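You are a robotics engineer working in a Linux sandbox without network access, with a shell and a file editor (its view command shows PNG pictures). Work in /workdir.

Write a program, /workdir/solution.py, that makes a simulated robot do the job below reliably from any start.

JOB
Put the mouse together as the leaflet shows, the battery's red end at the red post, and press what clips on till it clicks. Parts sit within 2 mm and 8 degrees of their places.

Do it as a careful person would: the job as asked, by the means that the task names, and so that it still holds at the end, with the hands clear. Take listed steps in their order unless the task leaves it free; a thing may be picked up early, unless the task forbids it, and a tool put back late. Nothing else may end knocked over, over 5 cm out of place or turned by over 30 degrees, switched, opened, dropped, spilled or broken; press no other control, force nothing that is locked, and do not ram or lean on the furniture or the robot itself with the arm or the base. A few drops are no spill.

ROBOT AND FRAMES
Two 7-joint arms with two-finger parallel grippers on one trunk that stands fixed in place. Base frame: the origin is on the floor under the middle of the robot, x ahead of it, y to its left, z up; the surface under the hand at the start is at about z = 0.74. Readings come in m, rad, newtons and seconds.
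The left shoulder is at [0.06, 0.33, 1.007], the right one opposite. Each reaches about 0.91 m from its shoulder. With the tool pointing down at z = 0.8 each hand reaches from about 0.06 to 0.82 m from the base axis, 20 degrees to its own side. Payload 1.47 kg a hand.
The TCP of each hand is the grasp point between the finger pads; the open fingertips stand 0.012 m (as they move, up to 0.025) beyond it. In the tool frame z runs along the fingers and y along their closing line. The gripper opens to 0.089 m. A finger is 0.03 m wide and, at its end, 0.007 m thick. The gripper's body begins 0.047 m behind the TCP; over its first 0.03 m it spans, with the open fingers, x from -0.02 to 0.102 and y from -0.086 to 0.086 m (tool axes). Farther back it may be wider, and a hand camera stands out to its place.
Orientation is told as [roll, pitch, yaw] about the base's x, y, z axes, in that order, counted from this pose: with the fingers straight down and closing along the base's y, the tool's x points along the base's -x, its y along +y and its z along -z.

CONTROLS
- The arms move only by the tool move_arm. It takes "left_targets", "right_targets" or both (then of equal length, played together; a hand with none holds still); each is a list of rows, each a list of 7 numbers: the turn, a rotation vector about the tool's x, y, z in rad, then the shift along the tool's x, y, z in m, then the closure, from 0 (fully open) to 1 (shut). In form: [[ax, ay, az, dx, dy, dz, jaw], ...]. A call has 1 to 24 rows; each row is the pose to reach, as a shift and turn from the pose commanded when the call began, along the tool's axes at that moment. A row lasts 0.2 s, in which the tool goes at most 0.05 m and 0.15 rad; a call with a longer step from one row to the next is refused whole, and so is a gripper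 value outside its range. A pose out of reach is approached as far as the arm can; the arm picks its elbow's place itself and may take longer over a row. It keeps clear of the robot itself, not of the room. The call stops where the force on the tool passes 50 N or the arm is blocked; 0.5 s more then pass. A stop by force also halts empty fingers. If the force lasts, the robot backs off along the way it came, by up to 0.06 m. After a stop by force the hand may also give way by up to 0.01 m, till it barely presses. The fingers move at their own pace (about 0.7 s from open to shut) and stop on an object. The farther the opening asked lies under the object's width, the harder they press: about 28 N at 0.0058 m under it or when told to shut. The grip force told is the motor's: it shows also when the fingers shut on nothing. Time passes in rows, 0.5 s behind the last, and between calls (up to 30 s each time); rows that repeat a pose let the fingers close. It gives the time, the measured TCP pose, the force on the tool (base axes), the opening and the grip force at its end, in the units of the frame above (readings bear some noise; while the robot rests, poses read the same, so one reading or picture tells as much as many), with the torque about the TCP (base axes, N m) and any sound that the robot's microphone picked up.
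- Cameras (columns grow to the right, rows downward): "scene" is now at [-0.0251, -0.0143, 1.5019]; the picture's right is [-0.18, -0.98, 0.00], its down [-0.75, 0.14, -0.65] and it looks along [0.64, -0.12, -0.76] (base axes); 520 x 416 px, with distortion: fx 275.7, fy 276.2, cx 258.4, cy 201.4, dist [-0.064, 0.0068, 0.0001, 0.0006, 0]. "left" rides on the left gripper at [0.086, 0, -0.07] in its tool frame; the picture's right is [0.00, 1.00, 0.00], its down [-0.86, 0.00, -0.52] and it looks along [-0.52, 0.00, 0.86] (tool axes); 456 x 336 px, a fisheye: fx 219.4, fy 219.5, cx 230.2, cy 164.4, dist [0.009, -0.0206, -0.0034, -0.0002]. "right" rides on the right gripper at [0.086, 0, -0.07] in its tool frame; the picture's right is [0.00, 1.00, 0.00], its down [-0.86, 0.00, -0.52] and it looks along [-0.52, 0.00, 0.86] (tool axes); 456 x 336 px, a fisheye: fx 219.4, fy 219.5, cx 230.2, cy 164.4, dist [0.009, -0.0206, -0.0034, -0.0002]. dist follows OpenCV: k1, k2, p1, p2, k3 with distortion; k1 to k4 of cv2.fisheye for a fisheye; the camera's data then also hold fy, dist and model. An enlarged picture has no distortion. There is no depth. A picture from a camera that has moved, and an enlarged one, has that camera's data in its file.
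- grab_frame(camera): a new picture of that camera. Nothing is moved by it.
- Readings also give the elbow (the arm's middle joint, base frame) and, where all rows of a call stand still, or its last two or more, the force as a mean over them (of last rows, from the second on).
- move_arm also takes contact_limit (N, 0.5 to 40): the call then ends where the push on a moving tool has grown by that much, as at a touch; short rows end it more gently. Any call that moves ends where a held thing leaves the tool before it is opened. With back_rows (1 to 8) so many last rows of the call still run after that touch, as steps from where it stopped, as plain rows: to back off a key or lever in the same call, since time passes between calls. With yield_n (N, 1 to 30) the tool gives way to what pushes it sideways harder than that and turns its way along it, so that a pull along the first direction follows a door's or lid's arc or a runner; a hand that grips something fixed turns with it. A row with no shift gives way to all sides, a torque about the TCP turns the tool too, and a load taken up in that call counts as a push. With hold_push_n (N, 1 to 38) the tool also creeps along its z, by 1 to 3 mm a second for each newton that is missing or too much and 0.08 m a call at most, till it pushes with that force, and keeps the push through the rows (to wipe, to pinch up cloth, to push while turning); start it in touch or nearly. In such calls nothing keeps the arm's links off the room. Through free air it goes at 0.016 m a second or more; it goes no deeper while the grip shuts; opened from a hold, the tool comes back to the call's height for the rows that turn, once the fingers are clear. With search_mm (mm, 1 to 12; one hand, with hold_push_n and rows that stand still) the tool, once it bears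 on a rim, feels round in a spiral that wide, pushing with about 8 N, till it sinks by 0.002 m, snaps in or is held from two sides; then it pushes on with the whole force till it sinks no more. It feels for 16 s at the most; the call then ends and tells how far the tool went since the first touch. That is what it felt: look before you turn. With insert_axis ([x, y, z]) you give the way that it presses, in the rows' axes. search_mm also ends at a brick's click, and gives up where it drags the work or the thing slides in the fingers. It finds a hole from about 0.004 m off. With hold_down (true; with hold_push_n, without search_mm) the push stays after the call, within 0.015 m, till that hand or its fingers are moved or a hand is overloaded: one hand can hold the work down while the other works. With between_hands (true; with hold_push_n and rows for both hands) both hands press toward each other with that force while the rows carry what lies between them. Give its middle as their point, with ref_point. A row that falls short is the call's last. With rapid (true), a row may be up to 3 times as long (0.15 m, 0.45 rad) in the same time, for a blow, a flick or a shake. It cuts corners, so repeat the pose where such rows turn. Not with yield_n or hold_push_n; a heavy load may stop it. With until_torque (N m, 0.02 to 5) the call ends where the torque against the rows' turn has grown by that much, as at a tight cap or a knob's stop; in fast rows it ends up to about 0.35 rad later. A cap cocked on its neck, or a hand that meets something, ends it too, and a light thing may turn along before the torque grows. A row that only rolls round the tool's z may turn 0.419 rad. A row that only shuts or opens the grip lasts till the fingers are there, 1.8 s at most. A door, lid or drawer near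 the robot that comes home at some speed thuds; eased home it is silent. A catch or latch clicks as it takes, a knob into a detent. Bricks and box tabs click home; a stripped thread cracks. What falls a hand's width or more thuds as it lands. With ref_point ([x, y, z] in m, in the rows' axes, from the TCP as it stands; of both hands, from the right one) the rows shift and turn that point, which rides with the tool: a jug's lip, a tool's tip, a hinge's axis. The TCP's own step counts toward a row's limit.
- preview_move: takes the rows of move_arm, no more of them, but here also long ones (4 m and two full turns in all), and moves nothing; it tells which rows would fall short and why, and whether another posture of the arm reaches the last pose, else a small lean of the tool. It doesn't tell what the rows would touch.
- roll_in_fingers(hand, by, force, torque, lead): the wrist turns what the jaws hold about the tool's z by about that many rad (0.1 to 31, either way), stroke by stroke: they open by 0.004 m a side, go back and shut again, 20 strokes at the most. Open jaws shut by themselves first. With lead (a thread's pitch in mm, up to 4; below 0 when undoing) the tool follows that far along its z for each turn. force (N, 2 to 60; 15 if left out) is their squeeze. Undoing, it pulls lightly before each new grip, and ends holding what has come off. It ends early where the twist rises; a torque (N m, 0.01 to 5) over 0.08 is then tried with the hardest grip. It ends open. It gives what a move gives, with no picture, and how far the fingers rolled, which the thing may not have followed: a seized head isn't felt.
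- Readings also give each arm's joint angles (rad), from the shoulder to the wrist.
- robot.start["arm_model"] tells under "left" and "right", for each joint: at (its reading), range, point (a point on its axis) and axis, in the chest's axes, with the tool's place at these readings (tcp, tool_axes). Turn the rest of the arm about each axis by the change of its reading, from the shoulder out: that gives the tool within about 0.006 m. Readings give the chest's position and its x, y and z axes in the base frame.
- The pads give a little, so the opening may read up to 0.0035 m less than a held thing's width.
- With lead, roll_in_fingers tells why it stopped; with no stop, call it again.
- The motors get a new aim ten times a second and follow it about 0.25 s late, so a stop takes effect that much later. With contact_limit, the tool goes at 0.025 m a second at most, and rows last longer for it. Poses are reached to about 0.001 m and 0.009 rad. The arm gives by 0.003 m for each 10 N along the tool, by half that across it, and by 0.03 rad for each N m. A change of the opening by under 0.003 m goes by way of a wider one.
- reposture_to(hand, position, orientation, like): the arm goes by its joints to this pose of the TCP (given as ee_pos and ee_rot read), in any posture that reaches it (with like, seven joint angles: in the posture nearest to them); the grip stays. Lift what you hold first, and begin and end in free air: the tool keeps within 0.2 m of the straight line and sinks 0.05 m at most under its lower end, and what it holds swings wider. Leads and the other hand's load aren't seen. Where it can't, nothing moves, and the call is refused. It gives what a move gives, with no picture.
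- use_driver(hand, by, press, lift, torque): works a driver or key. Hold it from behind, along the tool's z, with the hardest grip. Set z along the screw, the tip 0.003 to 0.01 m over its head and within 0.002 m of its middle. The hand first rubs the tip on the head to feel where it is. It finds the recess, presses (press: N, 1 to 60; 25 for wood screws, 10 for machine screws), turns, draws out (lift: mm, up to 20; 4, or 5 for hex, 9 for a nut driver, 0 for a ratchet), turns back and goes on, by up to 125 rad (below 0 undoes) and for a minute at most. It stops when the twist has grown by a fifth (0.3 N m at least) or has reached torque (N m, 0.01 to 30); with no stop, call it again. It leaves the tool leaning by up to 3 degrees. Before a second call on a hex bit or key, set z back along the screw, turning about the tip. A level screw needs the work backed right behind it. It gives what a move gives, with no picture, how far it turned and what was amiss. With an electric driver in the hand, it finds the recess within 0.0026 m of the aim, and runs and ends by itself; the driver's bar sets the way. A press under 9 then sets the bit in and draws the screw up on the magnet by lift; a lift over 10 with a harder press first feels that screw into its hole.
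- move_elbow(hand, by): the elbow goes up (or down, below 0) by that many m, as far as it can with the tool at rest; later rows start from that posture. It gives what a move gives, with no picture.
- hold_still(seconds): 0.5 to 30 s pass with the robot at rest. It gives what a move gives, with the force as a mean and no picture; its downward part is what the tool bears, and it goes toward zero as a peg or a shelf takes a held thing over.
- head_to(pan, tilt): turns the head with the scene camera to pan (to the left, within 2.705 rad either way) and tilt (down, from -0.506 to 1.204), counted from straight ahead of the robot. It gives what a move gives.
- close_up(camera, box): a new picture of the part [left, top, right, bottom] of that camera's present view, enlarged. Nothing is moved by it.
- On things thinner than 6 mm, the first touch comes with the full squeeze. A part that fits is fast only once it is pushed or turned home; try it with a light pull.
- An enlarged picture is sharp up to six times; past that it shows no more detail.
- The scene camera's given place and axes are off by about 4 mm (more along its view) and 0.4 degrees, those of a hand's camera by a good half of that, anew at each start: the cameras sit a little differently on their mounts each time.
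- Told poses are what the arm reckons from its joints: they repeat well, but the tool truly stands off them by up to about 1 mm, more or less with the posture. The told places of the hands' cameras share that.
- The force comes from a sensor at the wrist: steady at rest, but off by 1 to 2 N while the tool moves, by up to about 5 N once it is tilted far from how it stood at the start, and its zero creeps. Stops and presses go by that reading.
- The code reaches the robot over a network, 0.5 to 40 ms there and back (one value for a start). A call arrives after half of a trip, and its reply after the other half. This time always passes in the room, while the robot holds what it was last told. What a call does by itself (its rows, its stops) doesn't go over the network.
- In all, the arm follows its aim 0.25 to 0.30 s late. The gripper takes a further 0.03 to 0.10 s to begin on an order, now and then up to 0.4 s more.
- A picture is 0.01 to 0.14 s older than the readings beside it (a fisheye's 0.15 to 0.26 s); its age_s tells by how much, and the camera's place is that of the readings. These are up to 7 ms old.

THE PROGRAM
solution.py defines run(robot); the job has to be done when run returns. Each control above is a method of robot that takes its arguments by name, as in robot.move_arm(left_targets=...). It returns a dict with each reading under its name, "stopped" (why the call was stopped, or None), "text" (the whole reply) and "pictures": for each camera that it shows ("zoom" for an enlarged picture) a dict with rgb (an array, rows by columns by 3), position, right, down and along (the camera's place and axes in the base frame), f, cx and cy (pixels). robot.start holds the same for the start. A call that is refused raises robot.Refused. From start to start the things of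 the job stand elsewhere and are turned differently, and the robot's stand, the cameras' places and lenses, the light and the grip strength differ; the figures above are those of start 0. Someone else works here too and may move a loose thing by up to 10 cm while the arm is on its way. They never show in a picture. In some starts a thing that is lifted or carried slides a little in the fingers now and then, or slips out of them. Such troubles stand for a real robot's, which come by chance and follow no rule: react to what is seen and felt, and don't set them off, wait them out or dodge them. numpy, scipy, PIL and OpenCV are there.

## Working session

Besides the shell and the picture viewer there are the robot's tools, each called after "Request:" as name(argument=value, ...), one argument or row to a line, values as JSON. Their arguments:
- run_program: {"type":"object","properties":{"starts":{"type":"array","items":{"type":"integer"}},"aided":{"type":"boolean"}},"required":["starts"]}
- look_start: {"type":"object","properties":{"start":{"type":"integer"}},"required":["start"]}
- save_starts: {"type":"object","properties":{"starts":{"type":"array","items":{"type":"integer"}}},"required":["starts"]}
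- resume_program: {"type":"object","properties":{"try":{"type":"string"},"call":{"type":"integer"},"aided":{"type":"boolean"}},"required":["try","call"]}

Start 0 reads:
clock: 0.0
left_ee_pos: [0.4468, 0.1196, 1.0105]
left_ee_rot: [0.0, 0.0, 0.002]
left_ft_force: [0.0, 0.0, 0.0]
left_torque: [0.0, 0.0, 0.0]
left_opening: 0.0887
left_finger_force: 0.0
left_joint angles: [0.712, -0.124, -0.202, 2.049, -0.026, 1.215, -2.621]
left_elbow: [0.0781, 0.3279, 1.3041]
right_ee_pos: [0.4661, -0.3143, 1.0403]
right_ee_rot: [0.0, -0.001, 0.005]
right_ft_force: [0.0, 0.0, 0.0]
right_torque: [0.0, 0.0, 0.0]
right_opening: 0.0887
right_finger_force: 0.0
right_joint angles: [1.148, -0.456, -0.918, 2.075, -0.365, 1.37, -2.787]
right_elbow: [0.0571, -0.4391, 1.2839]
chest position: [-0.0001, -0.0001, 1.0069]
chest axes: [[1.0, 0.0004, 0.0], [-0.0004, 1.0, 0.0], [0.0, 0.0, 1.0]]
head pan, tilt: [-0.183, 0.864]
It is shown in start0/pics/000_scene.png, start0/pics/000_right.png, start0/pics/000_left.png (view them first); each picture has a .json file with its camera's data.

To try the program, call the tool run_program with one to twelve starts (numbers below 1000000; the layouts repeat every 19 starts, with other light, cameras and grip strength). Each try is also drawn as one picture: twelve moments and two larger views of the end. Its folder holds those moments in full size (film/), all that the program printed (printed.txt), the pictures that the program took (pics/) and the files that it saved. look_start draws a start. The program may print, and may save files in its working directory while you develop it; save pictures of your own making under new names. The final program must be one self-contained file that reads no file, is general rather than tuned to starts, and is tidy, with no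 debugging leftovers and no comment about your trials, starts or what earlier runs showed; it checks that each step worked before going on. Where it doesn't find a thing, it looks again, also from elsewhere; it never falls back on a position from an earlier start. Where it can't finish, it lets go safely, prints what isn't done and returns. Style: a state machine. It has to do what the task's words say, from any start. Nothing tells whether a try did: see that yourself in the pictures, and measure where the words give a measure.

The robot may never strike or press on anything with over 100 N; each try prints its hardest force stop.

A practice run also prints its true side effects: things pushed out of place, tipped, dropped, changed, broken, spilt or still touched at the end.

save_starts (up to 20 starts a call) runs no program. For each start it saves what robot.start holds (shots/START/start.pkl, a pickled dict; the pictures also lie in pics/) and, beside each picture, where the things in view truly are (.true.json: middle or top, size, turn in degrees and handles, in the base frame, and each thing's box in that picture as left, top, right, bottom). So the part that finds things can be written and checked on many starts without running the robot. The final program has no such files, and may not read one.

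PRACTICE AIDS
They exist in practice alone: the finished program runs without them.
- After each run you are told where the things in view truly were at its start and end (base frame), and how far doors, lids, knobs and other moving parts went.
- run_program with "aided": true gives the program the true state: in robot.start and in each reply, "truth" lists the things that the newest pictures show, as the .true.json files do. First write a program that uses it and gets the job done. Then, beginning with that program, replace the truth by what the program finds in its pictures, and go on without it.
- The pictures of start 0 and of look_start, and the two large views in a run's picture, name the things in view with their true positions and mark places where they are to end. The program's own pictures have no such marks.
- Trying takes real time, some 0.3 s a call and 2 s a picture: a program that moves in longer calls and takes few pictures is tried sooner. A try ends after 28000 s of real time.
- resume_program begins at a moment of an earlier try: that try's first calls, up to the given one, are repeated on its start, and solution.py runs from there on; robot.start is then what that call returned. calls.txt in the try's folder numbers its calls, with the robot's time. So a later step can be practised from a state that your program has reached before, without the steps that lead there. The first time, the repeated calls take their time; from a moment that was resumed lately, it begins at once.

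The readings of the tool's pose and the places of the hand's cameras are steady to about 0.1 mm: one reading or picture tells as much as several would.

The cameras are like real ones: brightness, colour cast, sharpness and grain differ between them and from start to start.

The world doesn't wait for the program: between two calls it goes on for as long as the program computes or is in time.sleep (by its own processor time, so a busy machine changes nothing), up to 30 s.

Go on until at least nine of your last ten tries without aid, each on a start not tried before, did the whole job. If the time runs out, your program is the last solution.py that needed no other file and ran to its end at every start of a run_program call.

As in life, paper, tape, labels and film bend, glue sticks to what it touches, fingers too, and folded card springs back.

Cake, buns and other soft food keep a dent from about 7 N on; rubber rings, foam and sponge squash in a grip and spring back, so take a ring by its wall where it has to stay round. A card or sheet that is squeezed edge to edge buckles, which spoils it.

```bash
cd /workdir; ls -laR . | head -50; cat start0/pics/*.json; nproc; python3 -V
```

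```text
.:
total 16
drwxr-xr-x  4 agent agent 4096 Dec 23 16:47 .
drwxr-xr-x 22 root  root  4096 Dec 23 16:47 ..
drwxr-xr-x  2 agent agent 4096 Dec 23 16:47 pics
drwxr-xr-x  3 agent agent 4096 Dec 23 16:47 start0

./pics:
total 8
drwxr-xr-x 2 agent agent 4096 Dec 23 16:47 .
drwxr-xr-x 4 agent agent 4096 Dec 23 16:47 ..

./start0:
total 12
drwxr-xr-x 3 agent agent 4096 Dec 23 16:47 .
drwxr-xr-x 4 agent agent 4096 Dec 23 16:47 ..
drwxr-xr-x 2 agent agent 4096 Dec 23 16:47 pics

./start0/pics:
total 816
drwxr-xr-x 2 agent agent   4096 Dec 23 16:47 .
drwxr-xr-x 3 agent agent   4096 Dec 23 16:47 ..
-rw-r--r-- 1 agent agent    271 Jan  1  1970 000_left.json
-rw-r--r-- 1 agent agent 260903 Jan  1  1970 000_left.png
-rw-r--r-- 1 agent agent    273 Jan  1  1970 000_right.json
-rw-r--r-- 1 agent agent 247942 Jan  1  1970 000_right.png
-rw-r--r-- 1 agent agent    278 Jan  1  1970 000_scene.json
-rw-r--r-- 1 agent agent 300905 Jan  1  1970 000_scene.png
{"position": [0.3624, 0.1187, 1.0806], "right": [-0.0025, 1.0, 0.0005], "down": [0.8559, 0.0019, 0.5172], "along": [0.5172, 0.0018, -0.8559], "f": 219.4, "cx": 230.2, "cy": 164.4, "fy": 219.5, "dist": [0.009, -0.0206, -0.0034, -0.0002], "model": "fisheye", "age_s": 0.21}{"position": [0.3797, -0.3152, 1.1114], "right": [-0.0064, 1.0, 0.0011], "down": [0.8554, 0.0049, 0.5178], "along": [0.5178, 0.0042, -0.8555], "f": 219.4, "cx": 230.2, "cy": 164.4, "fy": 219.5, "dist": [0.009, -0.0206, -0.0034, -0.0002], "model": "fisheye", "age_s": 0.215}{"position": [-0.0251, -0.0143, 1.5019], "right": [-0.1823, -0.9832, 0.0], "down": [-0.7476, 0.1386, -0.6496], "along": [0.6387, -0.1184, -0.7603], "f": 275.7, "cx": 258.4, "cy": 201.4, "fy": 276.2, "dist": [-0.064, 0.0068, 0.0001, 0.0006, 0], "model": "radial", "age_s": 0.081}2
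Python 3.13.15
```

View /workdir/start0/pics/000_scene.png

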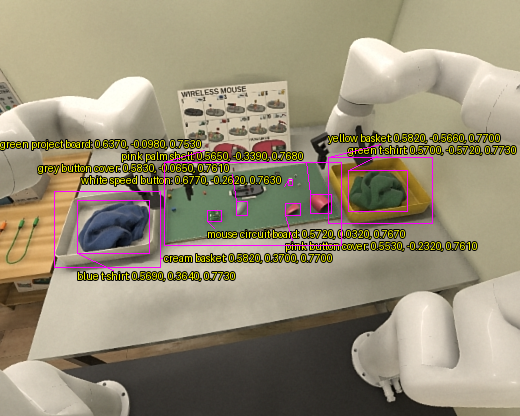

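View /workdir/start0/pics/000_right.png

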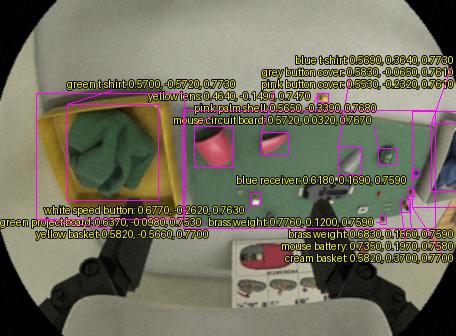

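View /workdir/start0/pics/000_left.png

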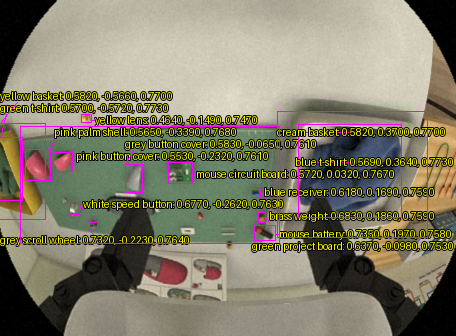

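Request:
save_starts(
  starts=[0,1,2,3,4,5,6,7,8,9,10,11,12,13,14,15,16,17,18],
)

```text
shots/0: start.pkl, pics/000_scene.true.json, pics/000_right.true.json, pics/000_left.true.json
shots/1: start.pkl, pics/000_scene.true.json, pics/000_right.true.json, pics/000_left.true.json
shots/2: start.pkl, pics/000_scene.true.json, pics/000_right.true.json, pics/000_left.true.json
shots/3: start.pkl, pics/000_scene.true.json, pics/000_right.true.json, pics/000_left.true.json
shots/4: start.pkl, pics/000_scene.true.json, pics/000_right.true.json, pics/000_left.true.json
shots/5: start.pkl, pics/000_scene.true.json, pics/000_right.true.json, pics/000_left.true.json
shots/6: start.pkl, pics/000_scene.true.json, pics/000_right.true.json, pics/000_left.true.json
shots/7: start.pkl, pics/000_scene.true.json, pics/000_right.true.json, pics/000_left.true.json
shots/8: start.pkl, pics/000_scene.true.json, pics/000_right.true.json, pics/000_left.true.json
shots/9: start.pkl, pics/000_scene.true.json, pics/000_right.true.json, pics/000_left.true.json
shots/10: start.pkl, pics/000_scene.true.json, pics/000_right.true.json, pics/000_left.true.json
shots/11: start.pkl, pics/000_scene.true.json, pics/000_right.true.json, pics/000_left.true.json
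shots/12: start.pkl, pics/000_scene.true.json, pics/000_right.true.json, pics/000_left.true.json
shots/13: start.pkl, pics/000_scene.true.json, pics/000_right.true.json, pics/000_left.true.json
shots/14: start.pkl, pics/000_scene.true.json, pics/000_right.true.json, pics/000_left.true.json
shots/15: start.pkl, pics/000_scene.true.json, pics/000_right.true.json, pics/000_left.true.json
shots/16: start.pkl, pics/000_scene.true.json, pics/000_right.true.json, pics/000_left.true.json
shots/17: start.pkl, pics/000_scene.true.json, pics/000_right.true.json, pics/000_left.true.json
shots/18: start.pkl, pics/000_scene.true.json, pics/000_right.true.json, pics/000_left.true.json
```

```bash
cd /workdir; cat > solution.py <<'EOF'
import numpy as np, pickle
def run(robot):
    print(robot.start.keys())
    print(robot.start.get('text'))
    print(robot.start.get('truth'))
    print(robot.start['arm_model'])
    print([m for m in dir(robot) if not m.startswith('_')])
    r = robot.close_up(camera='scene', box=[170,75,300,170])
    print(r['text'])
    print({k:(v if k!='rgb' else v.shape) for k,v in r['pictures']['zoom'].items()})
    r = robot.close_up(camera='scene', box=[175,78,262,125])
    r = robot.close_up(camera='scene', box=[215,78,302,125])
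    r = robot.close_up(camera='scene', box=[175,110,262,170])
    r = robot.close_up(camera='scene', box=[215,110,302,170])
    r = robot.close_up(camera='scene', box=[160,150,340,260])
    r = robot.close_up(camera='scene', box=[205,165,290,225])
EOF
```

```text
(no output)
```

Request:
run_program(
  starts=[0],
  aided=true,
)

```text
start 0: the program ran to its end; ended at 0 s after 7 calls; force stops 0; side effects: none; picture: runs/002_start0/film.png
truly, at the start (base frame, m): blue receiver middle [0.618, 0.169, 0.759], turned -79.0 degrees; brass weight middle [0.776, 0.12, 0.759], turned 107.0 degrees; brass weight middle [0.683, 0.186, 0.759], turned 17.0 degrees; yellow lens middle [0.464, -0.149, 0.747], turned -3.0 degrees; mouse circuit board middle [0.572, 0.032, 0.767], turned -90.0 degrees; grey scroll wheel middle [0.732, -0.223, 0.764], turned -90.0 degrees; mouse battery middle [0.735, 0.197, 0.758], turned -128.0 degrees; white speed button middle [0.677, -0.262, 0.763], turned 165.0 degrees; pink button cover middle [0.553, -0.232, 0.761], turned 109.0 degrees; grey button cover middle [0.583, -0.065, 0.761], turned 161.0 degrees; pink palm shell middle [0.565, -0.339, 0.768], turned -156.0 degrees; blue t-shirt middle [0.569, 0.364, 0.773], its own corners (two of the hem, then the upper outer ends) [[0.689, 0.327, 0.746], [0.576, 0.426, 0.746], [0.557, 0.4, 0.745], [0.613, 0.289, 0.745]], the middle of its top edge [0.505, 0.388, 0.749], 20% lying open; green t-shirt middle [0.57, -0.572, 0.773], its own corners (two of the hem, then the upper outer ends) [[0.689, -0.609, 0.746], [0.577, -0.51, 0.746], [0.557, -0.536, 0.745], [0.613, -0.647, 0.745]], the middle of its top edge [0.505, -0.548, 0.749], 20% lying open; cream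 basket middle [0.582, 0.37, 0.77], turned -90.0 degrees; green project board middle [0.637, -0.098, 0.753], turned -90.0 degrees; yellow basket middle [0.582, -0.566, 0.77], turned -90.0 degrees
truly, at the end (base frame, m): blue receiver middle [0.618, 0.169, 0.759], turned -79.0 degrees; brass weight middle [0.776, 0.12, 0.759], turned 107.0 degrees; brass weight middle [0.683, 0.186, 0.759], turned 17.0 degrees; yellow lens middle [0.464, -0.149, 0.747], turned -3.0 degrees; mouse circuit board middle [0.572, 0.032, 0.767], turned -90.0 degrees; grey scroll wheel middle [0.732, -0.223, 0.764], turned -90.0 degrees; mouse battery middle [0.735, 0.197, 0.758], turned -128.0 degrees; red microswitch middle [0.802, -0.06, 0.745], turned 180.0 degrees; red microswitch middle [0.683, 0.06, 0.756], turned -160.0 degrees; white speed button middle [0.677, -0.262, 0.763], turned 165.0 degrees; pink button cover middle [0.553, -0.232, 0.761], turned 109.0 degrees; grey button cover middle [0.583, -0.065, 0.761], turned 161.0 degrees; pink palm shell middle [0.565, -0.339, 0.768], turned -156.0 degrees; blue t-shirt middle [0.569, 0.364, 0.773], its own corners (two of the hem, then the upper outer ends) [[0.689, 0.327, 0.746], [0.576, 0.426, 0.746], [0.557, 0.4, 0.745], [0.613, 0.289, 0.745]], the middle of its top edge [0.505, 0.388, 0.749], 20% lying open; green t-shirt middle [0.57, -0.572, 0.773], its own corners (two of the hem, then the upper outer ends) [[0.689, -0.609, 0.746], [0.577, -0.51, 0.746], [0.557, -0.536, 0.745], [0.613, -0.647, 0.745]], the middle of its top edge [0.505, -0.548, 0.749], 20% lying open; cream basket middle [0.582, 0.37, 0.77], turned -90.0 degrees
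 0.829, 'own_corners': [[0.689, -0.609, 0.746], [0.577, -0.51, 0.746], [0.557, -0.536, 0.745], [0.613, -0.647, 0.745]], 'lies_open': 0.2, 'neck': [0.505, -0.548, 0.749]}, {'name': 'cream basket', 'centre': [0.582, 0.37, 0.77], 'size': [0.295, 0.24, 0.06], 'yaw': -90.0, 'tilt': 0, 'foot_top_z': [0.74, 0.8]}, {'name': 'green project board', 'centre': [0.637, -0.098, 0.753], 'size': [0.6, 0.29, 0.027], 'yaw': -90.0, 'tilt': 0, 'foot_top_z': [0.74, 0.767]}, {'name': 'yellow basket', 'centre': [0.582, -0.566, 0.77], 'size': [0.295, 0.24, 0.06], 'yaw': -90.0, 'tilt': 0, 'foot_top_z': [0.74, 0.8]}]
{'left': {'at': [0.71175, -0.12409, -0.20263, 2.04867, -0.02653, 1.21475, -2.62079], 'range': [[-3.05433, 3.05433], [-2.02458, 2.05949], [-3.05433, 3.05433], [-0.05236, 3.15905], [-3.05433, 3.05433], [-1.65806, 3.10669], [-3.05433, 3.05433]], 'point': [[0.06, 0.33, 0.0], [0.06, 0.33, 0.0], [0.0325, 0.3537, 0.2907], [0.0781, 0.3283, 0.2971], [0.3811, 0.1572, 0.2503], [0.3811, 0.1572, 0.2503], [0.4471, 0.1195, 0.1533]], 'axis': [[0.0, 0.0, -1.0], [0.6531, 0.7573, 0.0], [0.0937, -0.0808, -0.9923], [0.4886, 0.8722, -0.0249], [-0.8134, 0.4656, 0.3487], [0.4968, 0.8679, -0.0001], [0.0002, 0.0, 1.0]], 'slides': [False, False, False, False, False, False, False], 'tcp': [0.4471, 0.1195, 0.0035], 'tool_axes': [[-1.0, -0.0009, 0.0002], [-0.0009, 1.0, 0.0], [-0.0002, 0.0, -1.0]]}, 'right': {'at': [1.14878, -0.45588, -0.91717, 2.0745, -0.36495, 1.36921, -2.78642], 'range': [[-3.05433, 3.05433], [-2.02458, 2.05949], [-3.05433, 3.05433], [-0.05236, 3.15905], [-3.05433, 3.05433], [-1.65806, 3.10669], [-3.05433, 3.05433]], 'point': [[0.06, -0.33, 0.0], [0.06, -0.33, 0.0], [0.0072, -0.4477, 0.2631], [0.0569, -0.4386, 0.2771], [0.3943, -0.3412, 0.28], [0.3943, -0.3412, 0.28], [0.4655, -0.3144, 0.1831]],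 'axis': [[0.0, 0.0, 1.0], [-0.9122, 0.4097, 0.0], [-0.1804, -0.4016, 0.8979], [-0.2626, 0.8994, 0.3495], [0.9172, 0.3451, -0.1989], [-0.3522, 0.9359, -0.0002], [0.0013, 0.0003, -1.0]], 'slides': [False, False, False, False, False, False, False], 'tcp': [0.4657, -0.3144, 0.0333], 'tool_axes': [[-1.0, -0.0048, -0.0013], [-0.0048, 1.0, 0.0003], [0.0013, 0.0003, -1.0]]}}
['Refused', 'start']
3.93 times; it has an f, cx and cy of its own
{'position': array([-0.025 , -0.0143,  1.5019]), 'right': array([-0.1826, -0.9832,  0.    ]), 'down': array([-0.7475,  0.1388, -0.6496]), 'along': array([ 0.6386, -0.1186, -0.7603]), 'f': 1082.5, 'cx': 354.4, 'cy': 523.0, 'age_s': 0.078, 'rgb': (417, 520, 3)}
```

```bash
cd /workdir; ls -R runs | head -60; cat runs/002_start0/printed.txt | head -c 12000; cat runs/002_start0/calls.txt
```

```text
runs:
002_start0

runs/002_start0:
calls.txt
film
film.png
pics
printed.txt
solution.py

runs/002_start0/film:
00_0s.png
01_0s.png
02_0s.png
03_0s.png
04_0s.png
05_0s.png
06_0s.png
07_0s.png
08_0s.png
09_0s.png
10_0s.png
11_0s.png

runs/002_start0/pics:
000_left.json
000_left.png
000_right.json
000_right.png
000_scene.json
000_scene.png
001_zoom.json
001_zoom.png
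002_zoom.json
002_zoom.png
003_zoom.json
003_zoom.png
004_zoom.json
004_zoom.png
005_zoom.json
005_zoom.png
006_zoom.json
006_zoom.png
007_zoom.json
007_zoom.png
dict_keys(['stopped', 'text', 'clock', 'left_ee_pos', 'left_ee_rot', 'left_ft_force', 'left_torque', 'left_opening', 'left_finger_force', 'left_joint angles', 'left_elbow', 'right_ee_pos', 'right_ee_rot', 'right_ft_force', 'right_torque', 'right_opening', 'right_finger_force', 'right_joint angles', 'right_elbow', 'chest position', 'chest axes', 'head pan, tilt', 'truth', 'pictures', 'arm_model'])
clock: 0.0
left_ee_pos: [0.4468, 0.1196, 1.0105]
left_ee_rot: [0.0, 0.0, 0.002]
left_ft_force: [0.0, 0.0, 0.0]
left_torque: [0.0, 0.0, 0.0]
left_opening: 0.0887
left_finger_force: 0.0
left_joint angles: [0.712, -0.124, -0.202, 2.049, -0.026, 1.215, -2.621]
left_elbow: [0.0781, 0.3279, 1.3041]
right_ee_pos: [0.4661, -0.3143, 1.0403]
right_ee_rot: [0.0, -0.001, 0.005]
right_ft_force: [0.0, 0.0, 0.0]
right_torque: [0.0, 0.0, 0.0]
right_opening: 0.0887
right_finger_force: 0.0
right_joint angles: [1.148, -0.456, -0.918, 2.075, -0.365, 1.37, -2.787]
right_elbow: [0.0571, -0.4391, 1.2839]
chest position: [-0.0001, -0.0001, 1.0069]
chest axes: [[1.0, 0.0004, 0.0], [-0.0004, 1.0, 0.0], [0.0, 0.0, 1.0]]
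head pan, tilt: [-0.183, 0.864]
[{'name': 'blue receiver', 'centre': [0.618, 0.169, 0.759], 'size': [0.014, 0.006, 0.017], 'yaw': -79.0, 'tilt': 0, 'foot_top_z': [0.751, 0.768]}, {'name': 'brass weight', 'centre': [0.776, 0.12, 0.759], 'size': [0.012, 0.012, 0.017], 'yaw': 107.0, 'tilt': 0, 'foot_top_z': [0.751, 0.768]}, {'name': 'brass weight', 'centre': [0.683, 0.186, 0.759], 'size': [0.012, 0.012, 0.017], 'yaw': 17.0, 'tilt': 0, 'foot_top_z': [0.751, 0.768]}, {'name': 'yellow lens', 'centre': [0.464, -0.149, 0.747], 'size': [0.012, 0.016, 0.014], 'yaw': -3.0, 'tilt': 0, 'foot_top_z': [0.74, 0.754]}, {'name': 'mouse circuit board', 'centre': [0.572, 0.032, 0.767], 'size': [0.042, 0.042, 0.016], 'yaw': -90.0, 'tilt': 0, 'foot_top_z': [0.759, 0.775]}, {'name': 'grey scroll wheel', 'centre': [0.732, -0.223, 0.764], 'size': [0.02, 0.014, 0.02], 'yaw': -90.0, 'tilt': 18, 'foot_top_z': [0.751, 0.776]}, {'name': 'mouse battery', 'centre': [0.735, 0.197, 0.758], 'size': [0.05, 0.014, 0.014], 'yaw': -128.0, 'tilt': 0, 'foot_top_z': [0.751, 0.765]}, {'name': 'white speed button', 'centre': [0.677, -0.262, 0.763], 'size': [0.013, 0.014, 0.024], 'yaw': 165.0, 'tilt': 0, 'foot_top_z': [0.751, 0.775]}, {'name': 'pink button cover', 'centre': [0.553, -0.232, 0.761], 'size': [0.049, 0.021, 0.031], 'yaw': 109.0, 'tilt': 81, 'foot_top_z': [0.746, 0.775]}, {'name': 'grey button cover', 'centre': [0.583, -0.065, 0.761], 'size': [0.049, 0.021, 0.031], 'yaw': 161.0, 'tilt': 81, 'foot_top_z': [0.746, 0.775]}, {'name': 'pink palm shell', 'centre': [0.565, -0.339, 0.768], 'size': [0.068, 0.058, 0.034], 'yaw': -156.0, 'tilt': 0, 'foot_top_z': [0.751, 0.785]}, {'name': 'blue t-shirt', 'centre': [0.569, 0.364, 0.773], 'corners': [[0.47, 0.373, 0.781], [0.606, 0.258, 0.751], [0.691, 0.322, 0.754],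 [0.564, 0.482, 0.759]], 'top_z': 0.829, 'own_corners': [[0.689, 0.327, 0.746], [0.576, 0.426, 0.746], [0.557, 0.4, 0.745], [0.613, 0.289, 0.745]], 'lies_open': 0.2, 'neck': [0.505, 0.388, 0.749]}, {'name': 'green t-shirt', 'centre': [0.57, -0.572, 0.773], 'corners': [[0.47, -0.563, 0.781], [0.606, -0.678, 0.751], [0.691, -0.614, 0.754], [0.565, -0.454, 0.759]], 'top_z': 0.829, 'own_corners': [[0.689, -0.609, 0.746], [0.577, -0.51, 0.746], [0.557, -0.536, 0.745], [0.613, -0.647, 0.745]], 'lies_open': 0.2, 'neck': [0.505, -0.548, 0.749]}, {'name': 'cream basket', 'centre': [0.582, 0.37, 0.77], 'size': [0.295, 0.24, 0.06], 'yaw': -90.0, 'tilt': 0, 'foot_top_z': [0.74, 0.8]}, {'name': 'green project board', 'centre': [0.637, -0.098, 0.753], 'size': [0.6, 0.29, 0.027], 'yaw': -90.0, 'tilt': 0, 'foot_top_z': [0.74, 0.767]}, {'name': 'yellow basket', 'centre': [0.582, -0.566, 0.77], 'size': [0.295, 0.24, 0.06], 'yaw': -90.0, 'tilt': 0, 'foot_top_z': [0.74, 0.8]}]
{'left': {'at': [0.71175, -0.12409, -0.20263, 2.04867, -0.02653, 1.21475, -2.62079], 'range': [[-3.05433, 3.05433], [-2.02458, 2.05949], [-3.05433, 3.05433], [-0.05236, 3.15905], [-3.05433, 3.05433], [-1.65806, 3.10669], [-3.05433, 3.05433]], 'point': [[0.06, 0.33, 0.0], [0.06, 0.33, 0.0], [0.0325, 0.3537, 0.2907], [0.0781, 0.3283, 0.2971], [0.3811, 0.1572, 0.2503], [0.3811, 0.1572, 0.2503], [0.4471, 0.1195, 0.1533]], 'axis': [[0.0, 0.0, -1.0], [0.6531, 0.7573, 0.0], [0.0937, -0.0808, -0.9923], [0.4886, 0.8722, -0.0249], [-0.8134, 0.4656, 0.3487], [0.4968, 0.8679, -0.0001], [0.0002, 0.0, 1.0]], 'slides': [False, False, False, False, False, False, False], 'tcp': [0.4471, 0.1195, 0.0035], 'tool_axes': [[-1.0, -0.0009, 0.0002], [-0.0009, 1.0, 0.0], [-0.0002, 0.0, -1.0]]}, 'right': {'at': [1.14878, -0.45588, -0.91717, 2.0745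, -0.36495, 1.36921, -2.78642], 'range': [[-3.05433, 3.05433], [-2.02458, 2.05949], [-3.05433, 3.05433], [-0.05236, 3.15905], [-3.05433, 3.05433], [-1.65806, 3.10669], [-3.05433, 3.05433]], 'point': [[0.06, -0.33, 0.0], [0.06, -0.33, 0.0], [0.0072, -0.4477, 0.2631], [0.0569, -0.4386, 0.2771], [0.3943, -0.3412, 0.28], [0.3943, -0.3412, 0.28], [0.4655, -0.3144, 0.1831]], 'axis': [[0.0, 0.0, 1.0], [-0.9122, 0.4097, 0.0], [-0.1804, -0.4016, 0.8979], [-0.2626, 0.8994, 0.3495], [0.9172, 0.3451, -0.1989], [-0.3522, 0.9359, -0.0002], [0.0013, 0.0003, -1.0]], 'slides': [False, False, False, False, False, False, False], 'tcp': [0.4657, -0.3144, 0.0333], 'tool_axes': [[-1.0, -0.0048, -0.0013], [-0.0048, 1.0, 0.0003], [0.0013, 0.0003, -1.0]]}}
['Refused', 'start']
3.93 times; it has an f, cx and cy of its own
{'position': array([-0.025 , -0.0143,  1.5019]), 'right': array([-0.1826, -0.9832,  0.    ]), 'down': array([-0.7475,  0.1388, -0.6496]), 'along': array([ 0.6386, -0.1186, -0.7603]), 'f': 1082.5, 'cx': 354.4, 'cy': 523.0, 'age_s': 0.078, 'rgb': (417, 520, 3)}
1 0.0 s close_up
2 0.1 s close_up
3 0.1 s close_up
4 0.1 s close_up
5 0.1 s close_up
6 0.1 s close_up
7 0.1 s close_up
```

View /workdir/runs/002_start0/film.png

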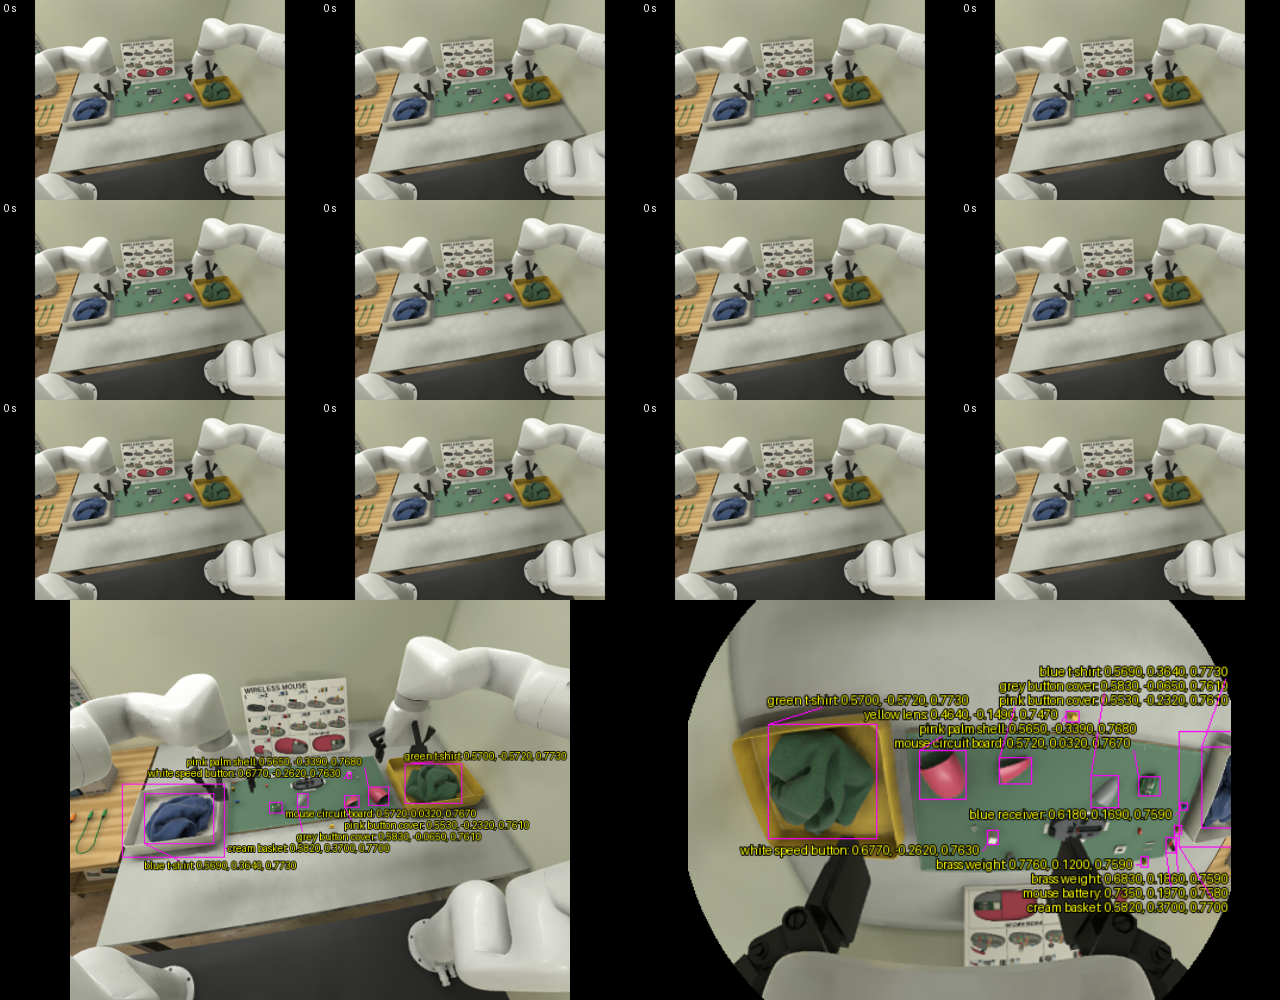

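View /workdir/runs/002_start0/pics/001_zoom.png

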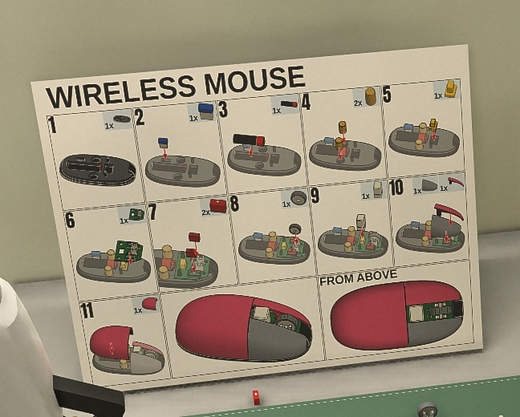

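View /workdir/runs/002_start0/pics/006_zoom.png

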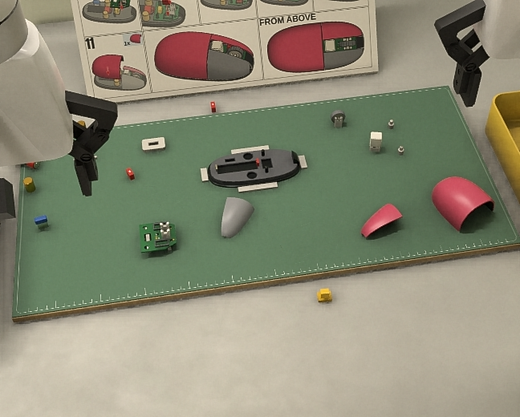

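View /workdir/runs/002_start0/pics/007_zoom.png

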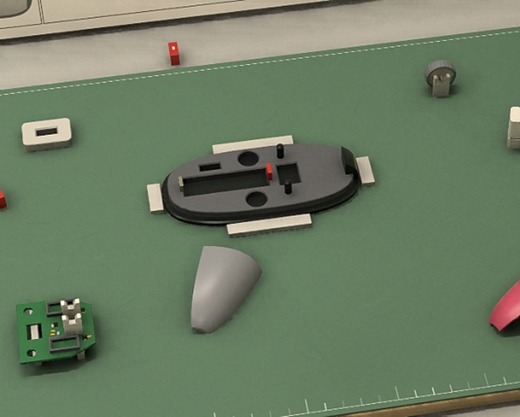

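```bash
cd /workdir; cat > tools_truth.py <<'EOF'
import json,glob,pickle
for s in range(19):
    seen={}
    for f in glob.glob(f'shots/{s}/pics/*.true.json'):
        d=json.load(open(f))
        if s==0 and 'scene' in f: print(str(d)[:600])
        for t in (d if isinstance(d,list) else d.get('things',[])):
            seen[(t['name'],tuple(t['centre']))]=t
    st=pickle.load(open(f'shots/{s}/start.pkl','rb'))
    print('== start',s, st['left_ee_pos'],st['right_ee_pos'],st['chest position'],st['head pan, tilt'])
    for k in sorted(seen):
        t=seen[k]
        if 'shirt' in k[0]: continue
        print('   ',t['name'][:22].ljust(22),t['centre'],t.get('yaw'),t.get('tilt'), t.get('size') if (s==0 or 'basket' in k[0]) else '')
EOF
python3 tools_truth.py | head -130
```

```text
{'time_s': 0.0, 'things': [{'name': 'blue receiver', 'centre': [0.618, 0.169, 0.759], 'size': [0.014, 0.006, 0.017], 'yaw': -79.0, 'tilt': 0, 'foot_top_z': [0.751, 0.768]}, {'name': 'brass weight', 'centre': [0.776, 0.12, 0.759], 'size': [0.012, 0.012, 0.017], 'yaw': 107.0, 'tilt': 0, 'foot_top_z': [0.751, 0.768]}, {'name': 'brass weight', 'centre': [0.683, 0.186, 0.759], 'size': [0.012, 0.012, 0.017], 'yaw': 17.0, 'tilt': 0, 'foot_top_z': [0.751, 0.768]}, {'name': 'yellow lens', 'centre': [0.464, -0.149, 0.747], 'size': [0.012, 0.016, 0.014], 'yaw': -3.0, 'tilt': 0, 'foot_top_z': [0.74, 0.754
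== start 0 [0.4468, 0.1196, 1.0105] [0.4661, -0.3143, 1.0403] [-0.0001, -0.0001, 1.0069] [-0.183, 0.864]
    blue receiver          [0.618, 0.169, 0.759] -79.0 0 [0.014, 0.006, 0.017]
    brass weight           [0.683, 0.186, 0.759] 17.0 0 [0.012, 0.012, 0.017]
    brass weight           [0.776, 0.12, 0.759] 107.0 0 [0.012, 0.012, 0.017]
    cream basket           [0.582, 0.37, 0.77] -90.0 0 [0.295, 0.24, 0.06]
    green project board    [0.637, -0.098, 0.753] -90.0 0 [0.6, 0.29, 0.027]
    grey button cover      [0.583, -0.065, 0.761] 161.0 81 [0.049, 0.021, 0.031]
    grey scroll wheel      [0.732, -0.223, 0.764] -90.0 18 [0.02, 0.014, 0.02]
    mouse battery          [0.735, 0.197, 0.758] -128.0 0 [0.05, 0.014, 0.014]
    mouse circuit board    [0.572, 0.032, 0.767] -90.0 0 [0.042, 0.042, 0.016]
    pink button cover      [0.553, -0.232, 0.761] 109.0 81 [0.049, 0.021, 0.031]
    pink palm shell        [0.565, -0.339, 0.768] -156.0 0 [0.068, 0.058, 0.034]
    white speed button     [0.677, -0.262, 0.763] 165.0 0 [0.013, 0.014, 0.024]
    yellow basket          [0.582, -0.566, 0.77] -90.0 0 [0.295, 0.24, 0.06]
    yellow lens            [0.464, -0.149, 0.747] -3.0 0 [0.012, 0.016, 0.014]
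== start 1 [0.3912, 0.0255, 1.0964] [0.3967, -0.3423, 1.0433] [0.0001, 0.0002, 1.0069] [0.117, 0.787]
    green project board    [0.637, -0.098, 0.753] -90.0 0 
    grey button cover      [0.481, -0.088, 0.753] 86.0 79 
    mouse battery          [0.703, 0.048, 0.758] 94.0 0 
    mouse circuit board    [0.572, 0.032, 0.767] -90.0 0 
    pink button cover      [0.546, -0.143, 0.761] -23.0 81 
    pink palm shell        [0.564, -0.214, 0.768] 113.0 0 
    red microswitch        [0.503, 0.029, 0.756] -70.0 0 
    white speed button     [0.772, -0.176, 0.763] 142.0 0 
    yellow basket          [0.582, -0.566, 0.77] -90.0 0 [0.295, 0.24, 0.06]
    yellow lens            [0.464, -0.215, 0.747] 52.0 0 
== start 2 [0.4301, 0.1707, 1.0276] [0.3602, -0.1538, 1.0859] [0.0002, -0.0001, 1.0071] [-0.065, 0.871]
    blue receiver          [0.635, -0.209, 0.759] 41.0 0 
    brass weight           [0.48, -0.034, 0.746] -89.0 90 
    brass weight           [0.515, 0.014, 0.759] 176.0 0 
    cream basket           [0.582, 0.37, 0.77] -90.0 0 [0.295, 0.24, 0.06]
    green project board    [0.637, -0.098, 0.753] -90.0 0 
    grey button cover      [0.622, -0.254, 0.761] 16.0 81 
    grey scroll wheel      [0.732, -0.223, 0.764] -90.0 18 
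    mouse battery          [0.775, 0.189, 0.758] 35.0 0 
    mouse circuit board    [0.572, 0.032, 0.767] -90.0 0 
    pink button cover      [0.756, -0.13, 0.761] 127.0 81 
    pink palm shell        [0.745, -0.323, 0.768] -132.0 0 
    white speed button     [0.718, 0.054, 0.763] 156.0 0 
== start 3 [0.4301, 0.1711, 1.0057] [0.2787, -0.5263, 1.0873] [0.0, -0.0, 1.0069] [-0.068, 0.876]
    black mouse base       [0.667, 0.002, 0.761] -90.0 0 
    brass weight           [0.562, 0.175, 0.759] -164.0 0 
    cream basket           [0.582, 0.47, 0.77] -90.0 0 [0.295, 0.24, 0.06]
    green project board    [0.637, 0.002, 0.753] -90.0 0 
    grey button cover      [0.773, 0.078, 0.76] -37.0 81 
    mouse battery          [0.664, 0.104, 0.758] 147.0 0 
    mouse circuit board    [0.572, 0.132, 0.767] -90.0 0 
    pink button cover      [0.553, -0.078, 0.761] 43.0 81 
    pink palm shell        [0.76, -0.249, 0.768] -8.0 0 
    white speed button     [0.471, 0.133, 0.747] -91.0 90 
== start 4 [0.4889, 0.3895, 1.068] [0.3904, -0.0326, 1.0864] [0.0001, 0.0001, 1.0069] [0.141, 0.939]
    blue receiver          [0.53, 0.078, 0.748] -168.0 0 
    brass weight           [0.651, 0.103, 0.759] -30.0 0 
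    cream basket           [0.632, 0.52, 0.77] -90.0 0 [0.295, 0.24, 0.06]
    grey button cover      [0.722, -0.036, 0.761] 54.0 81 
    mouse battery          [0.74, 0.327, 0.758] -9.0 0 
    mouse circuit board    [0.622, 0.182, 0.767] -90.0 0 
    pink button cover      [0.666, -0.211, 0.761] 57.0 81 
    pink palm shell        [0.518, 0.188, 0.764] 133.0 9 
    white speed button     [0.588, -0.024, 0.763] -23.0 0 
== start 5 [0.3839, 0.0775, 1.0627] [0.4095, -0.3652, 1.0463] [0.0001, 0.0001, 1.0069] [-0.204, 0.876]
    black mouse base       [0.667, -0.148, 0.761] -90.0 0 
    brass weight           [0.58, -0.204, 0.759] -172.0 0 
    cream basket           [0.582, 0.32, 0.77] -90.0 0 [0.295, 0.24, 0.06]
    green project board    [0.637, -0.148, 0.753] -90.0 0 
    grey button cover      [0.733, -0.337, 0.761] 130.0 81 
    mouse battery          [0.667, 0.07, 0.758] -55.0 0 
    mouse circuit board    [0.572, -0.018, 0.767] -90.0 0 
    pink button cover      [0.58, -0.146, 0.761] -31.0 81 
    pink palm shell        [0.58, -0.407, 0.768] -2.0 0 
    white speed button     [0.463, -0.147, 0.752] -136.0 0 
    yellow basket          [0.582, -0.616, 0.77] -90.0 0 [0.295, 0.24, 0.06]
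    yellow lens            [0.713, 0.022, 0.758] -91.0 0 
== start 6 [0.4298, 0.1714, 1.0603] [0.4649, -0.2741, 1.0223] [-0.0001, -0.0002, 1.0069] [-0.087, 0.686]
    black mouse base       [0.667, 0.002, 0.761] -90.0 0 
    blue receiver          [0.614, -0.173, 0.759] 137.0 0 
    brass weight           [0.544, 0.013, 0.759] 170.0 0 
    brass weight           [0.691, 0.085, 0.759] -28.0 0 
    green project board    [0.637, 0.002, 0.753] -90.0 0 
    grey button cover      [0.593, -0.212, 0.761] 12.0 81 
    grey scroll wheel      [0.732, -0.123, 0.764] -90.0 18 
    mouse battery          [0.676, 0.199, 0.758] 16.0 0 
    mouse circuit board    [0.572, 0.132, 0.767] -90.0 0 
    pink button cover      [0.739, -0.293, 0.76] -16.0 90 
    pink palm shell        [0.521, -0.16, 0.768] 28.0 0 
    red microswitch        [0.57, -0.016, 0.756] 138.0 0 
    white speed button     [0.472, -0.047, 0.747] 89.0 90 
    yellow basket          [0.582, -0.466, 0.77] -90.0 0 [0.295, 0.24, 0.06]
    yellow lens            [0.584, 0.078, 0.758] 116.0 0 
== start 7 [0.3808, 0.2617, 1.0925] [0.4493, -0.11, 1.0447] [0.0, -0.0, 1.0069] [-0.052, 0.895]
    black mouse base       [0.667, 0.002, 0.761] -90.0 0 
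    blue receiver          [0.523, 0.21, 0.759] -106.0 0 
    brass weight           [0.694, 0.285, 0.759] -101.0 0 
    cream basket           [0.582, 0.47, 0.77] -90.0 0 [0.295, 0.24, 0.06]
    green project board    [0.637, 0.002, 0.753] -90.0 0 
    grey button cover      [0.644, -0.25, 0.761] -74.0 81 
    mouse battery          [0.799, 0.359, 0.747] -48.0 74 
    mouse circuit board    [0.572, 0.132, 0.767] -90.0 0 
    pink button cover      [0.544, -0.002, 0.761] 172.0 81 
    pink palm shell        [0.547, 0.053, 0.768] -49.0 0 
    red microswitch        [0.484, 0.272, 0.743] -73.0 90 
    white speed button     [0.681, 0.145, 0.763] -128.0 0 
    yellow lens            [0.649, 0.092, 0.758] -105.0 0 
== start 8 [0.4175, 0.2001, 1.0196] [0.3776, -0.1035, 1.081] [-0.0003, 0.0001, 1.0071] [0.082, 0.89]
    black mouse base       [0.667, -0.048, 0.761] -90.0 0 
    blue receiver          [0.624, 0.153, 0.759] -89.0 0 
    brass weight           [0.628, -0.155, 0.759] -163.0 0 
    cream basket           [0.582, 0.42, 0.77] -90.0 0 [0.295, 0.24, 0.06]
    green project board    [0.637, -0.048, 0.753] -90.0 0 
    grey button cover      [0.577, -0.019, 0.761] 27.0 81 
    grey scroll wheel      [0.732, -0.173, 0.764] -90.0 18 
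    mouse battery          [0.76, 0.185, 0.758] -70.0 0 
    mouse circuit board    [0.572, 0.082, 0.767] -90.0 0 
    pink button cover      [0.794, 0.079, 0.755] 139.0 78 
    pink palm shell        [0.48, 0.005, 0.766] 161.0 13 
    white speed button     [0.574, 0.016, 0.763] 109.0 0 
    yellow lens            [0.471, -0.072, 0.745] -10.0 107 
== start 9 [0.4337, 0.1607, 1.0623] [0.3852, -0.2565, 1.0964] [0.0, 0.0001, 1.0071] [-0.101, 0.867]
    black mouse base       [0.667, -0.048, 0.761] -90.0 0 
    brass weight           [0.475, 0.048, 0.748] -77.0 0 
    brass weight           [0.618, 0.004, 0.759] -72.0 0 
    cream basket           [0.582, 0.42, 0.77] -90.0 0 [0.295, 0.24, 0.06]
    green project board    [0.637, -0.048, 0.753] -90.0 0 
    grey button cover      [0.489, -0.262, 0.756] 57.0 78 
    mouse battery          [0.707, 0.265, 0.754] -118.0 101 
    mouse circuit board    [0.572, 0.082, 0.767] -90.0 0 
    pink button cover      [0.473, -0.105, 0.756] -171.0 83 
    pink palm shell        [0.58, -0.103, 0.768] 84.0 0 
    white speed button     [0.735, -0.331, 0.763] 157.0 0 Exception ignored on flushing sys.stdout:
BrokenPipeError: [Errno 32] Broken pipe
```

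```bash
cd /workdir; python3 tools_truth.py | tail -n +131
```

```text
    yellow lens            [0.547, -0.205, 0.758] -176.0 0 
== start 10 [0.4068, 0.22, 1.0565] [0.4428, -0.1349, 1.0198] [0.0001, 0.0001, 1.0068] [-0.052, 0.852]
    black mouse base       [0.667, 0.002, 0.761] -90.0 0 
    blue receiver          [0.587, 0.207, 0.759] -9.0 0 
    cream basket           [0.582, 0.47, 0.77] -90.0 0 [0.295, 0.24, 0.06]
    green project board    [0.637, 0.002, 0.753] -90.0 0 
    grey button cover      [0.604, -0.28, 0.761] -109.0 81 
    grey scroll wheel      [0.732, -0.123, 0.764] -90.0 18 
    mouse battery          [0.794, 0.15, 0.747] 89.0 53 
    mouse circuit board    [0.572, 0.132, 0.767] -90.0 0 
    pink button cover      [0.577, -0.058, 0.761] -107.0 81 
    pink palm shell        [0.715, -0.255, 0.768] -69.0 0 
    white speed button     [0.53, 0.132, 0.763] -76.0 0 
    yellow basket          [0.582, -0.466, 0.77] -90.0 0 [0.295, 0.24, 0.06]
    yellow lens            [0.701, 0.266, 0.758] 21.0 0 
== start 11 [0.4681, 0.2366, 0.9921] [0.4324, -0.1661, 1.033] [-0.0, -0.0, 1.007] [0.042, 0.867]
    black mouse base       [0.667, -0.048, 0.761] -90.0 0 
    blue receiver          [0.539, 0.135, 0.759] -138.0 0 
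    brass weight           [0.518, 0.207, 0.759] -141.0 0 
    brass weight           [0.639, 0.245, 0.759] -41.0 0 
    cream basket           [0.582, 0.42, 0.77] -90.0 0 [0.295, 0.24, 0.06]
    green project board    [0.637, -0.048, 0.753] -90.0 0 
    grey button cover      [0.796, -0.075, 0.744] -110.0 134 
    grey scroll wheel      [0.732, -0.173, 0.764] -90.0 18 
    mouse battery          [0.816, 0.137, 0.747] -93.0 140 
    mouse circuit board    [0.572, 0.082, 0.767] -90.0 0 
    pink button cover      [0.597, -0.254, 0.761] -94.0 81 
    pink palm shell        [0.525, -0.093, 0.768] 38.0 0 
    red microswitch        [0.504, 0.044, 0.756] -12.0 0 
    white speed button     [0.61, -0.058, 0.763] 163.0 0 
    yellow lens            [0.603, 0.134, 0.758] 155.0 0 
== start 12 [0.4085, 0.2172, 1.0713] [0.4427, -0.1344, 1.0178] [0.0001, 0.0003, 1.007] [0.148, 0.881]
    black mouse base       [0.667, 0.052, 0.761] -90.0 0 
    brass weight           [0.475, 0.157, 0.748] -139.0 0 
    brass weight           [0.497, 0.34, 0.759] -132.0 0 
    green project board    [0.637, 0.052, 0.753] -90.0 0 
    grey button cover      [0.511, 0.037, 0.761] 89.0 81 
    mouse battery          [0.742, 0.215, 0.758] 39.0 0 
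    mouse circuit board    [0.572, 0.182, 0.767] -90.0 0 
    pink button cover      [0.617, -0.054, 0.761] 73.0 81 
    pink palm shell        [0.578, -0.18, 0.768] 21.0 0 
    red microswitch        [0.468, 0.029, 0.745] 138.0 0 
    white speed button     [0.482, 0.073, 0.752] -40.0 0 
    yellow basket          [0.582, -0.416, 0.77] -90.0 0 [0.295, 0.24, 0.06]
    yellow lens            [0.479, -0.067, 0.747] 137.0 0 
== start 13 [0.363, 0.1465, 1.0932] [0.4265, -0.1797, 1.081] [0.0, -0.0, 1.007] [-0.058, 0.848]
    black mouse base       [0.667, -0.048, 0.761] -90.0 0 
    brass weight           [0.467, 0.223, 0.746] -91.0 90 
    green project board    [0.637, -0.048, 0.753] -90.0 0 
    grey button cover      [0.773, -0.043, 0.757] -178.0 58 
    mouse battery          [0.811, 0.222, 0.747] -29.0 0 
    mouse circuit board    [0.572, 0.082, 0.767] -90.0 0 
    pink button cover      [0.536, -0.313, 0.761] -95.0 81 
    pink palm shell        [0.524, -0.067, 0.768] -15.0 0 
    white speed button     [0.703, -0.189, 0.763] -69.0 0 
== start 14 [0.5522, 0.3428, 1.0274] [0.4324, -0.1659, 1.0476] [-0.0001, -0.0001, 1.0072] [-0.003, 0.876]
    black mouse base       [0.667, 0.002, 0.761] -90.0 0 
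    brass weight           [0.476, 0.172, 0.748] 139.0 0 
    brass weight           [0.73, 0.223, 0.759] -134.0 0 
    cream basket           [0.582, 0.47, 0.77] -90.0 0 [0.295, 0.24, 0.06]
    green project board    [0.637, 0.002, 0.753] -90.0 0 
    grey button cover      [0.774, -0.252, 0.76] 36.0 35 
    grey scroll wheel      [0.732, -0.123, 0.764] -90.0 18 
    mouse battery          [0.803, 0.161, 0.747] 107.0 0 
    mouse circuit board    [0.572, 0.132, 0.767] -90.0 0 
    pink button cover      [0.478, -0.11, 0.756] -170.0 80 
    pink palm shell        [0.481, -0.01, 0.766] -2.0 16 
    red microswitch        [0.506, 0.091, 0.756] -68.0 0 
    white speed button     [0.678, -0.158, 0.763] 25.0 0 
    yellow lens            [0.752, 0.301, 0.758] -176.0 0 
== start 15 [0.4673, 0.2151, 1.0426] [0.2671, -0.5386, 1.0124] [0.0002, 0.0001, 1.0071] [0.044, 0.824]
    black mouse base       [0.667, -0.048, 0.761] -90.0 0 
    blue receiver          [0.548, 0.164, 0.759] 49.0 0 
    brass weight           [0.482, 0.197, 0.746] 90.0 90 
    cream basket           [0.582, 0.42, 0.77] -90.0 0 [0.295, 0.24, 0.06]
    green project board    [0.637, -0.048, 0.753] -90.0 0 
    grey button cover      [0.711, -0.258, 0.764] 18.0 40 
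    grey scroll wheel      [0.732, -0.173, 0.764] -90.0 18 
    mouse battery          [0.69, 0.147, 0.758] -57.0 0 
    mouse circuit board    [0.572, 0.082, 0.767] -90.0 0 
    pink button cover      [0.572, -0.299, 0.761] -123.0 81 
    pink palm shell        [0.572, -0.024, 0.768] 131.0 0 
    white speed button     [0.697, -0.151, 0.763] -5.0 0 
    yellow basket          [0.582, -0.516, 0.77] -90.0 0 [0.295, 0.24, 0.06]
== start 16 [0.4519, 0.0987, 1.0226] [0.407, -0.2216, 1.0392] [-0.0, -0.0001, 1.0069] [-0.11, 0.887]
    black mouse base       [0.667, -0.048, 0.761] -90.0 0 
    blue receiver          [0.523, -0.15, 0.759] 107.0 0 
    brass weight           [0.523, 0.167, 0.759] -138.0 0 
    brass weight           [0.622, -0.126, 0.759] -90.0 0 
    cream basket           [0.582, 0.42, 0.77] -90.0 0 [0.295, 0.24, 0.06]
    green project board    [0.637, -0.048, 0.753] -90.0 0 
    grey button cover      [0.807, -0.002, 0.75] -64.0 81 
    mouse battery          [0.703, 0.225, 0.758] 14.0 0 
    mouse circuit board    [0.572, 0.082, 0.767] -90.0 0 
    pink button cover      [0.548, 0.006, 0.761] 99.0 81 
    pink palm shell        [0.705, -0.292, 0.768] 91.0 0 
    white speed button     [0.478, 0.093, 0.746] 102.0 90 
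    yellow basket          [0.582, -0.516, 0.77] -90.0 0 [0.295, 0.24, 0.06]
    yellow lens            [0.633, -0.212, 0.758] 97.0 0 
== start 17 [0.4332, 0.1622, 1.0422] [0.4075, -0.2188, 1.0358] [-0.0, -0.0001, 1.0071] [-0.087, 0.853]
    black mouse base       [0.667, 0.002, 0.761] -90.0 0 
    blue receiver          [0.537, 0.078, 0.759] -105.0 0 
    brass weight           [0.507, 0.126, 0.759] 119.0 0 
    brass weight           [0.64, 0.272, 0.759] -173.0 0 
    cream basket           [0.582, 0.47, 0.77] -90.0 0 [0.295, 0.24, 0.06]
    green project board    [0.637, 0.002, 0.753] -90.0 0 
    grey button cover      [0.526, -0.053, 0.761] 96.0 81 
    mouse battery          [0.754, 0.254, 0.758] -50.0 0 
    mouse circuit board    [0.572, 0.132, 0.767] -90.0 0 
    pink button cover      [0.623, -0.263, 0.761] 170.0 81 
    pink palm shell        [0.666, -0.124, 0.768] -105.0 0 
    white speed button     [0.769, -0.285, 0.763] 27.0 0 
    yellow basket          [0.582, -0.466, 0.77] -90.0 0 [0.295, 0.24, 0.06]
== start 18 [0.4481, 0.1161, 1.0309] [0.4249, -0.1823, 1.0199] [0.0, 0.0, 1.007] [-0.023, 0.873]
    black mouse base       [0.667, -0.048, 0.761] -90.0 0 
    blue receiver          [0.562, -0.094, 0.759] -86.0 0 
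    brass weight           [0.659, -0.133, 0.759] 107.0 0 
    cream basket           [0.582, 0.42, 0.77] -90.0 0 [0.295, 0.24, 0.06]
    green project board    [0.637, -0.048, 0.753] -90.0 0 
    grey button cover      [0.546, -0.254, 0.761] 129.0 81 
    mouse battery          [0.667, 0.201, 0.758] -54.0 0 
    mouse circuit board    [0.572, 0.082, 0.767] -90.0 0 
    pink button cover      [0.695, 0.047, 0.761] -46.0 81 
    pink palm shell        [0.491, -0.151, 0.764] -68.0 12 
    white speed button     [0.803, 0.036, 0.747] 92.0 90 
    yellow lens            [0.67, -0.205, 0.758] -33.0 0 
```

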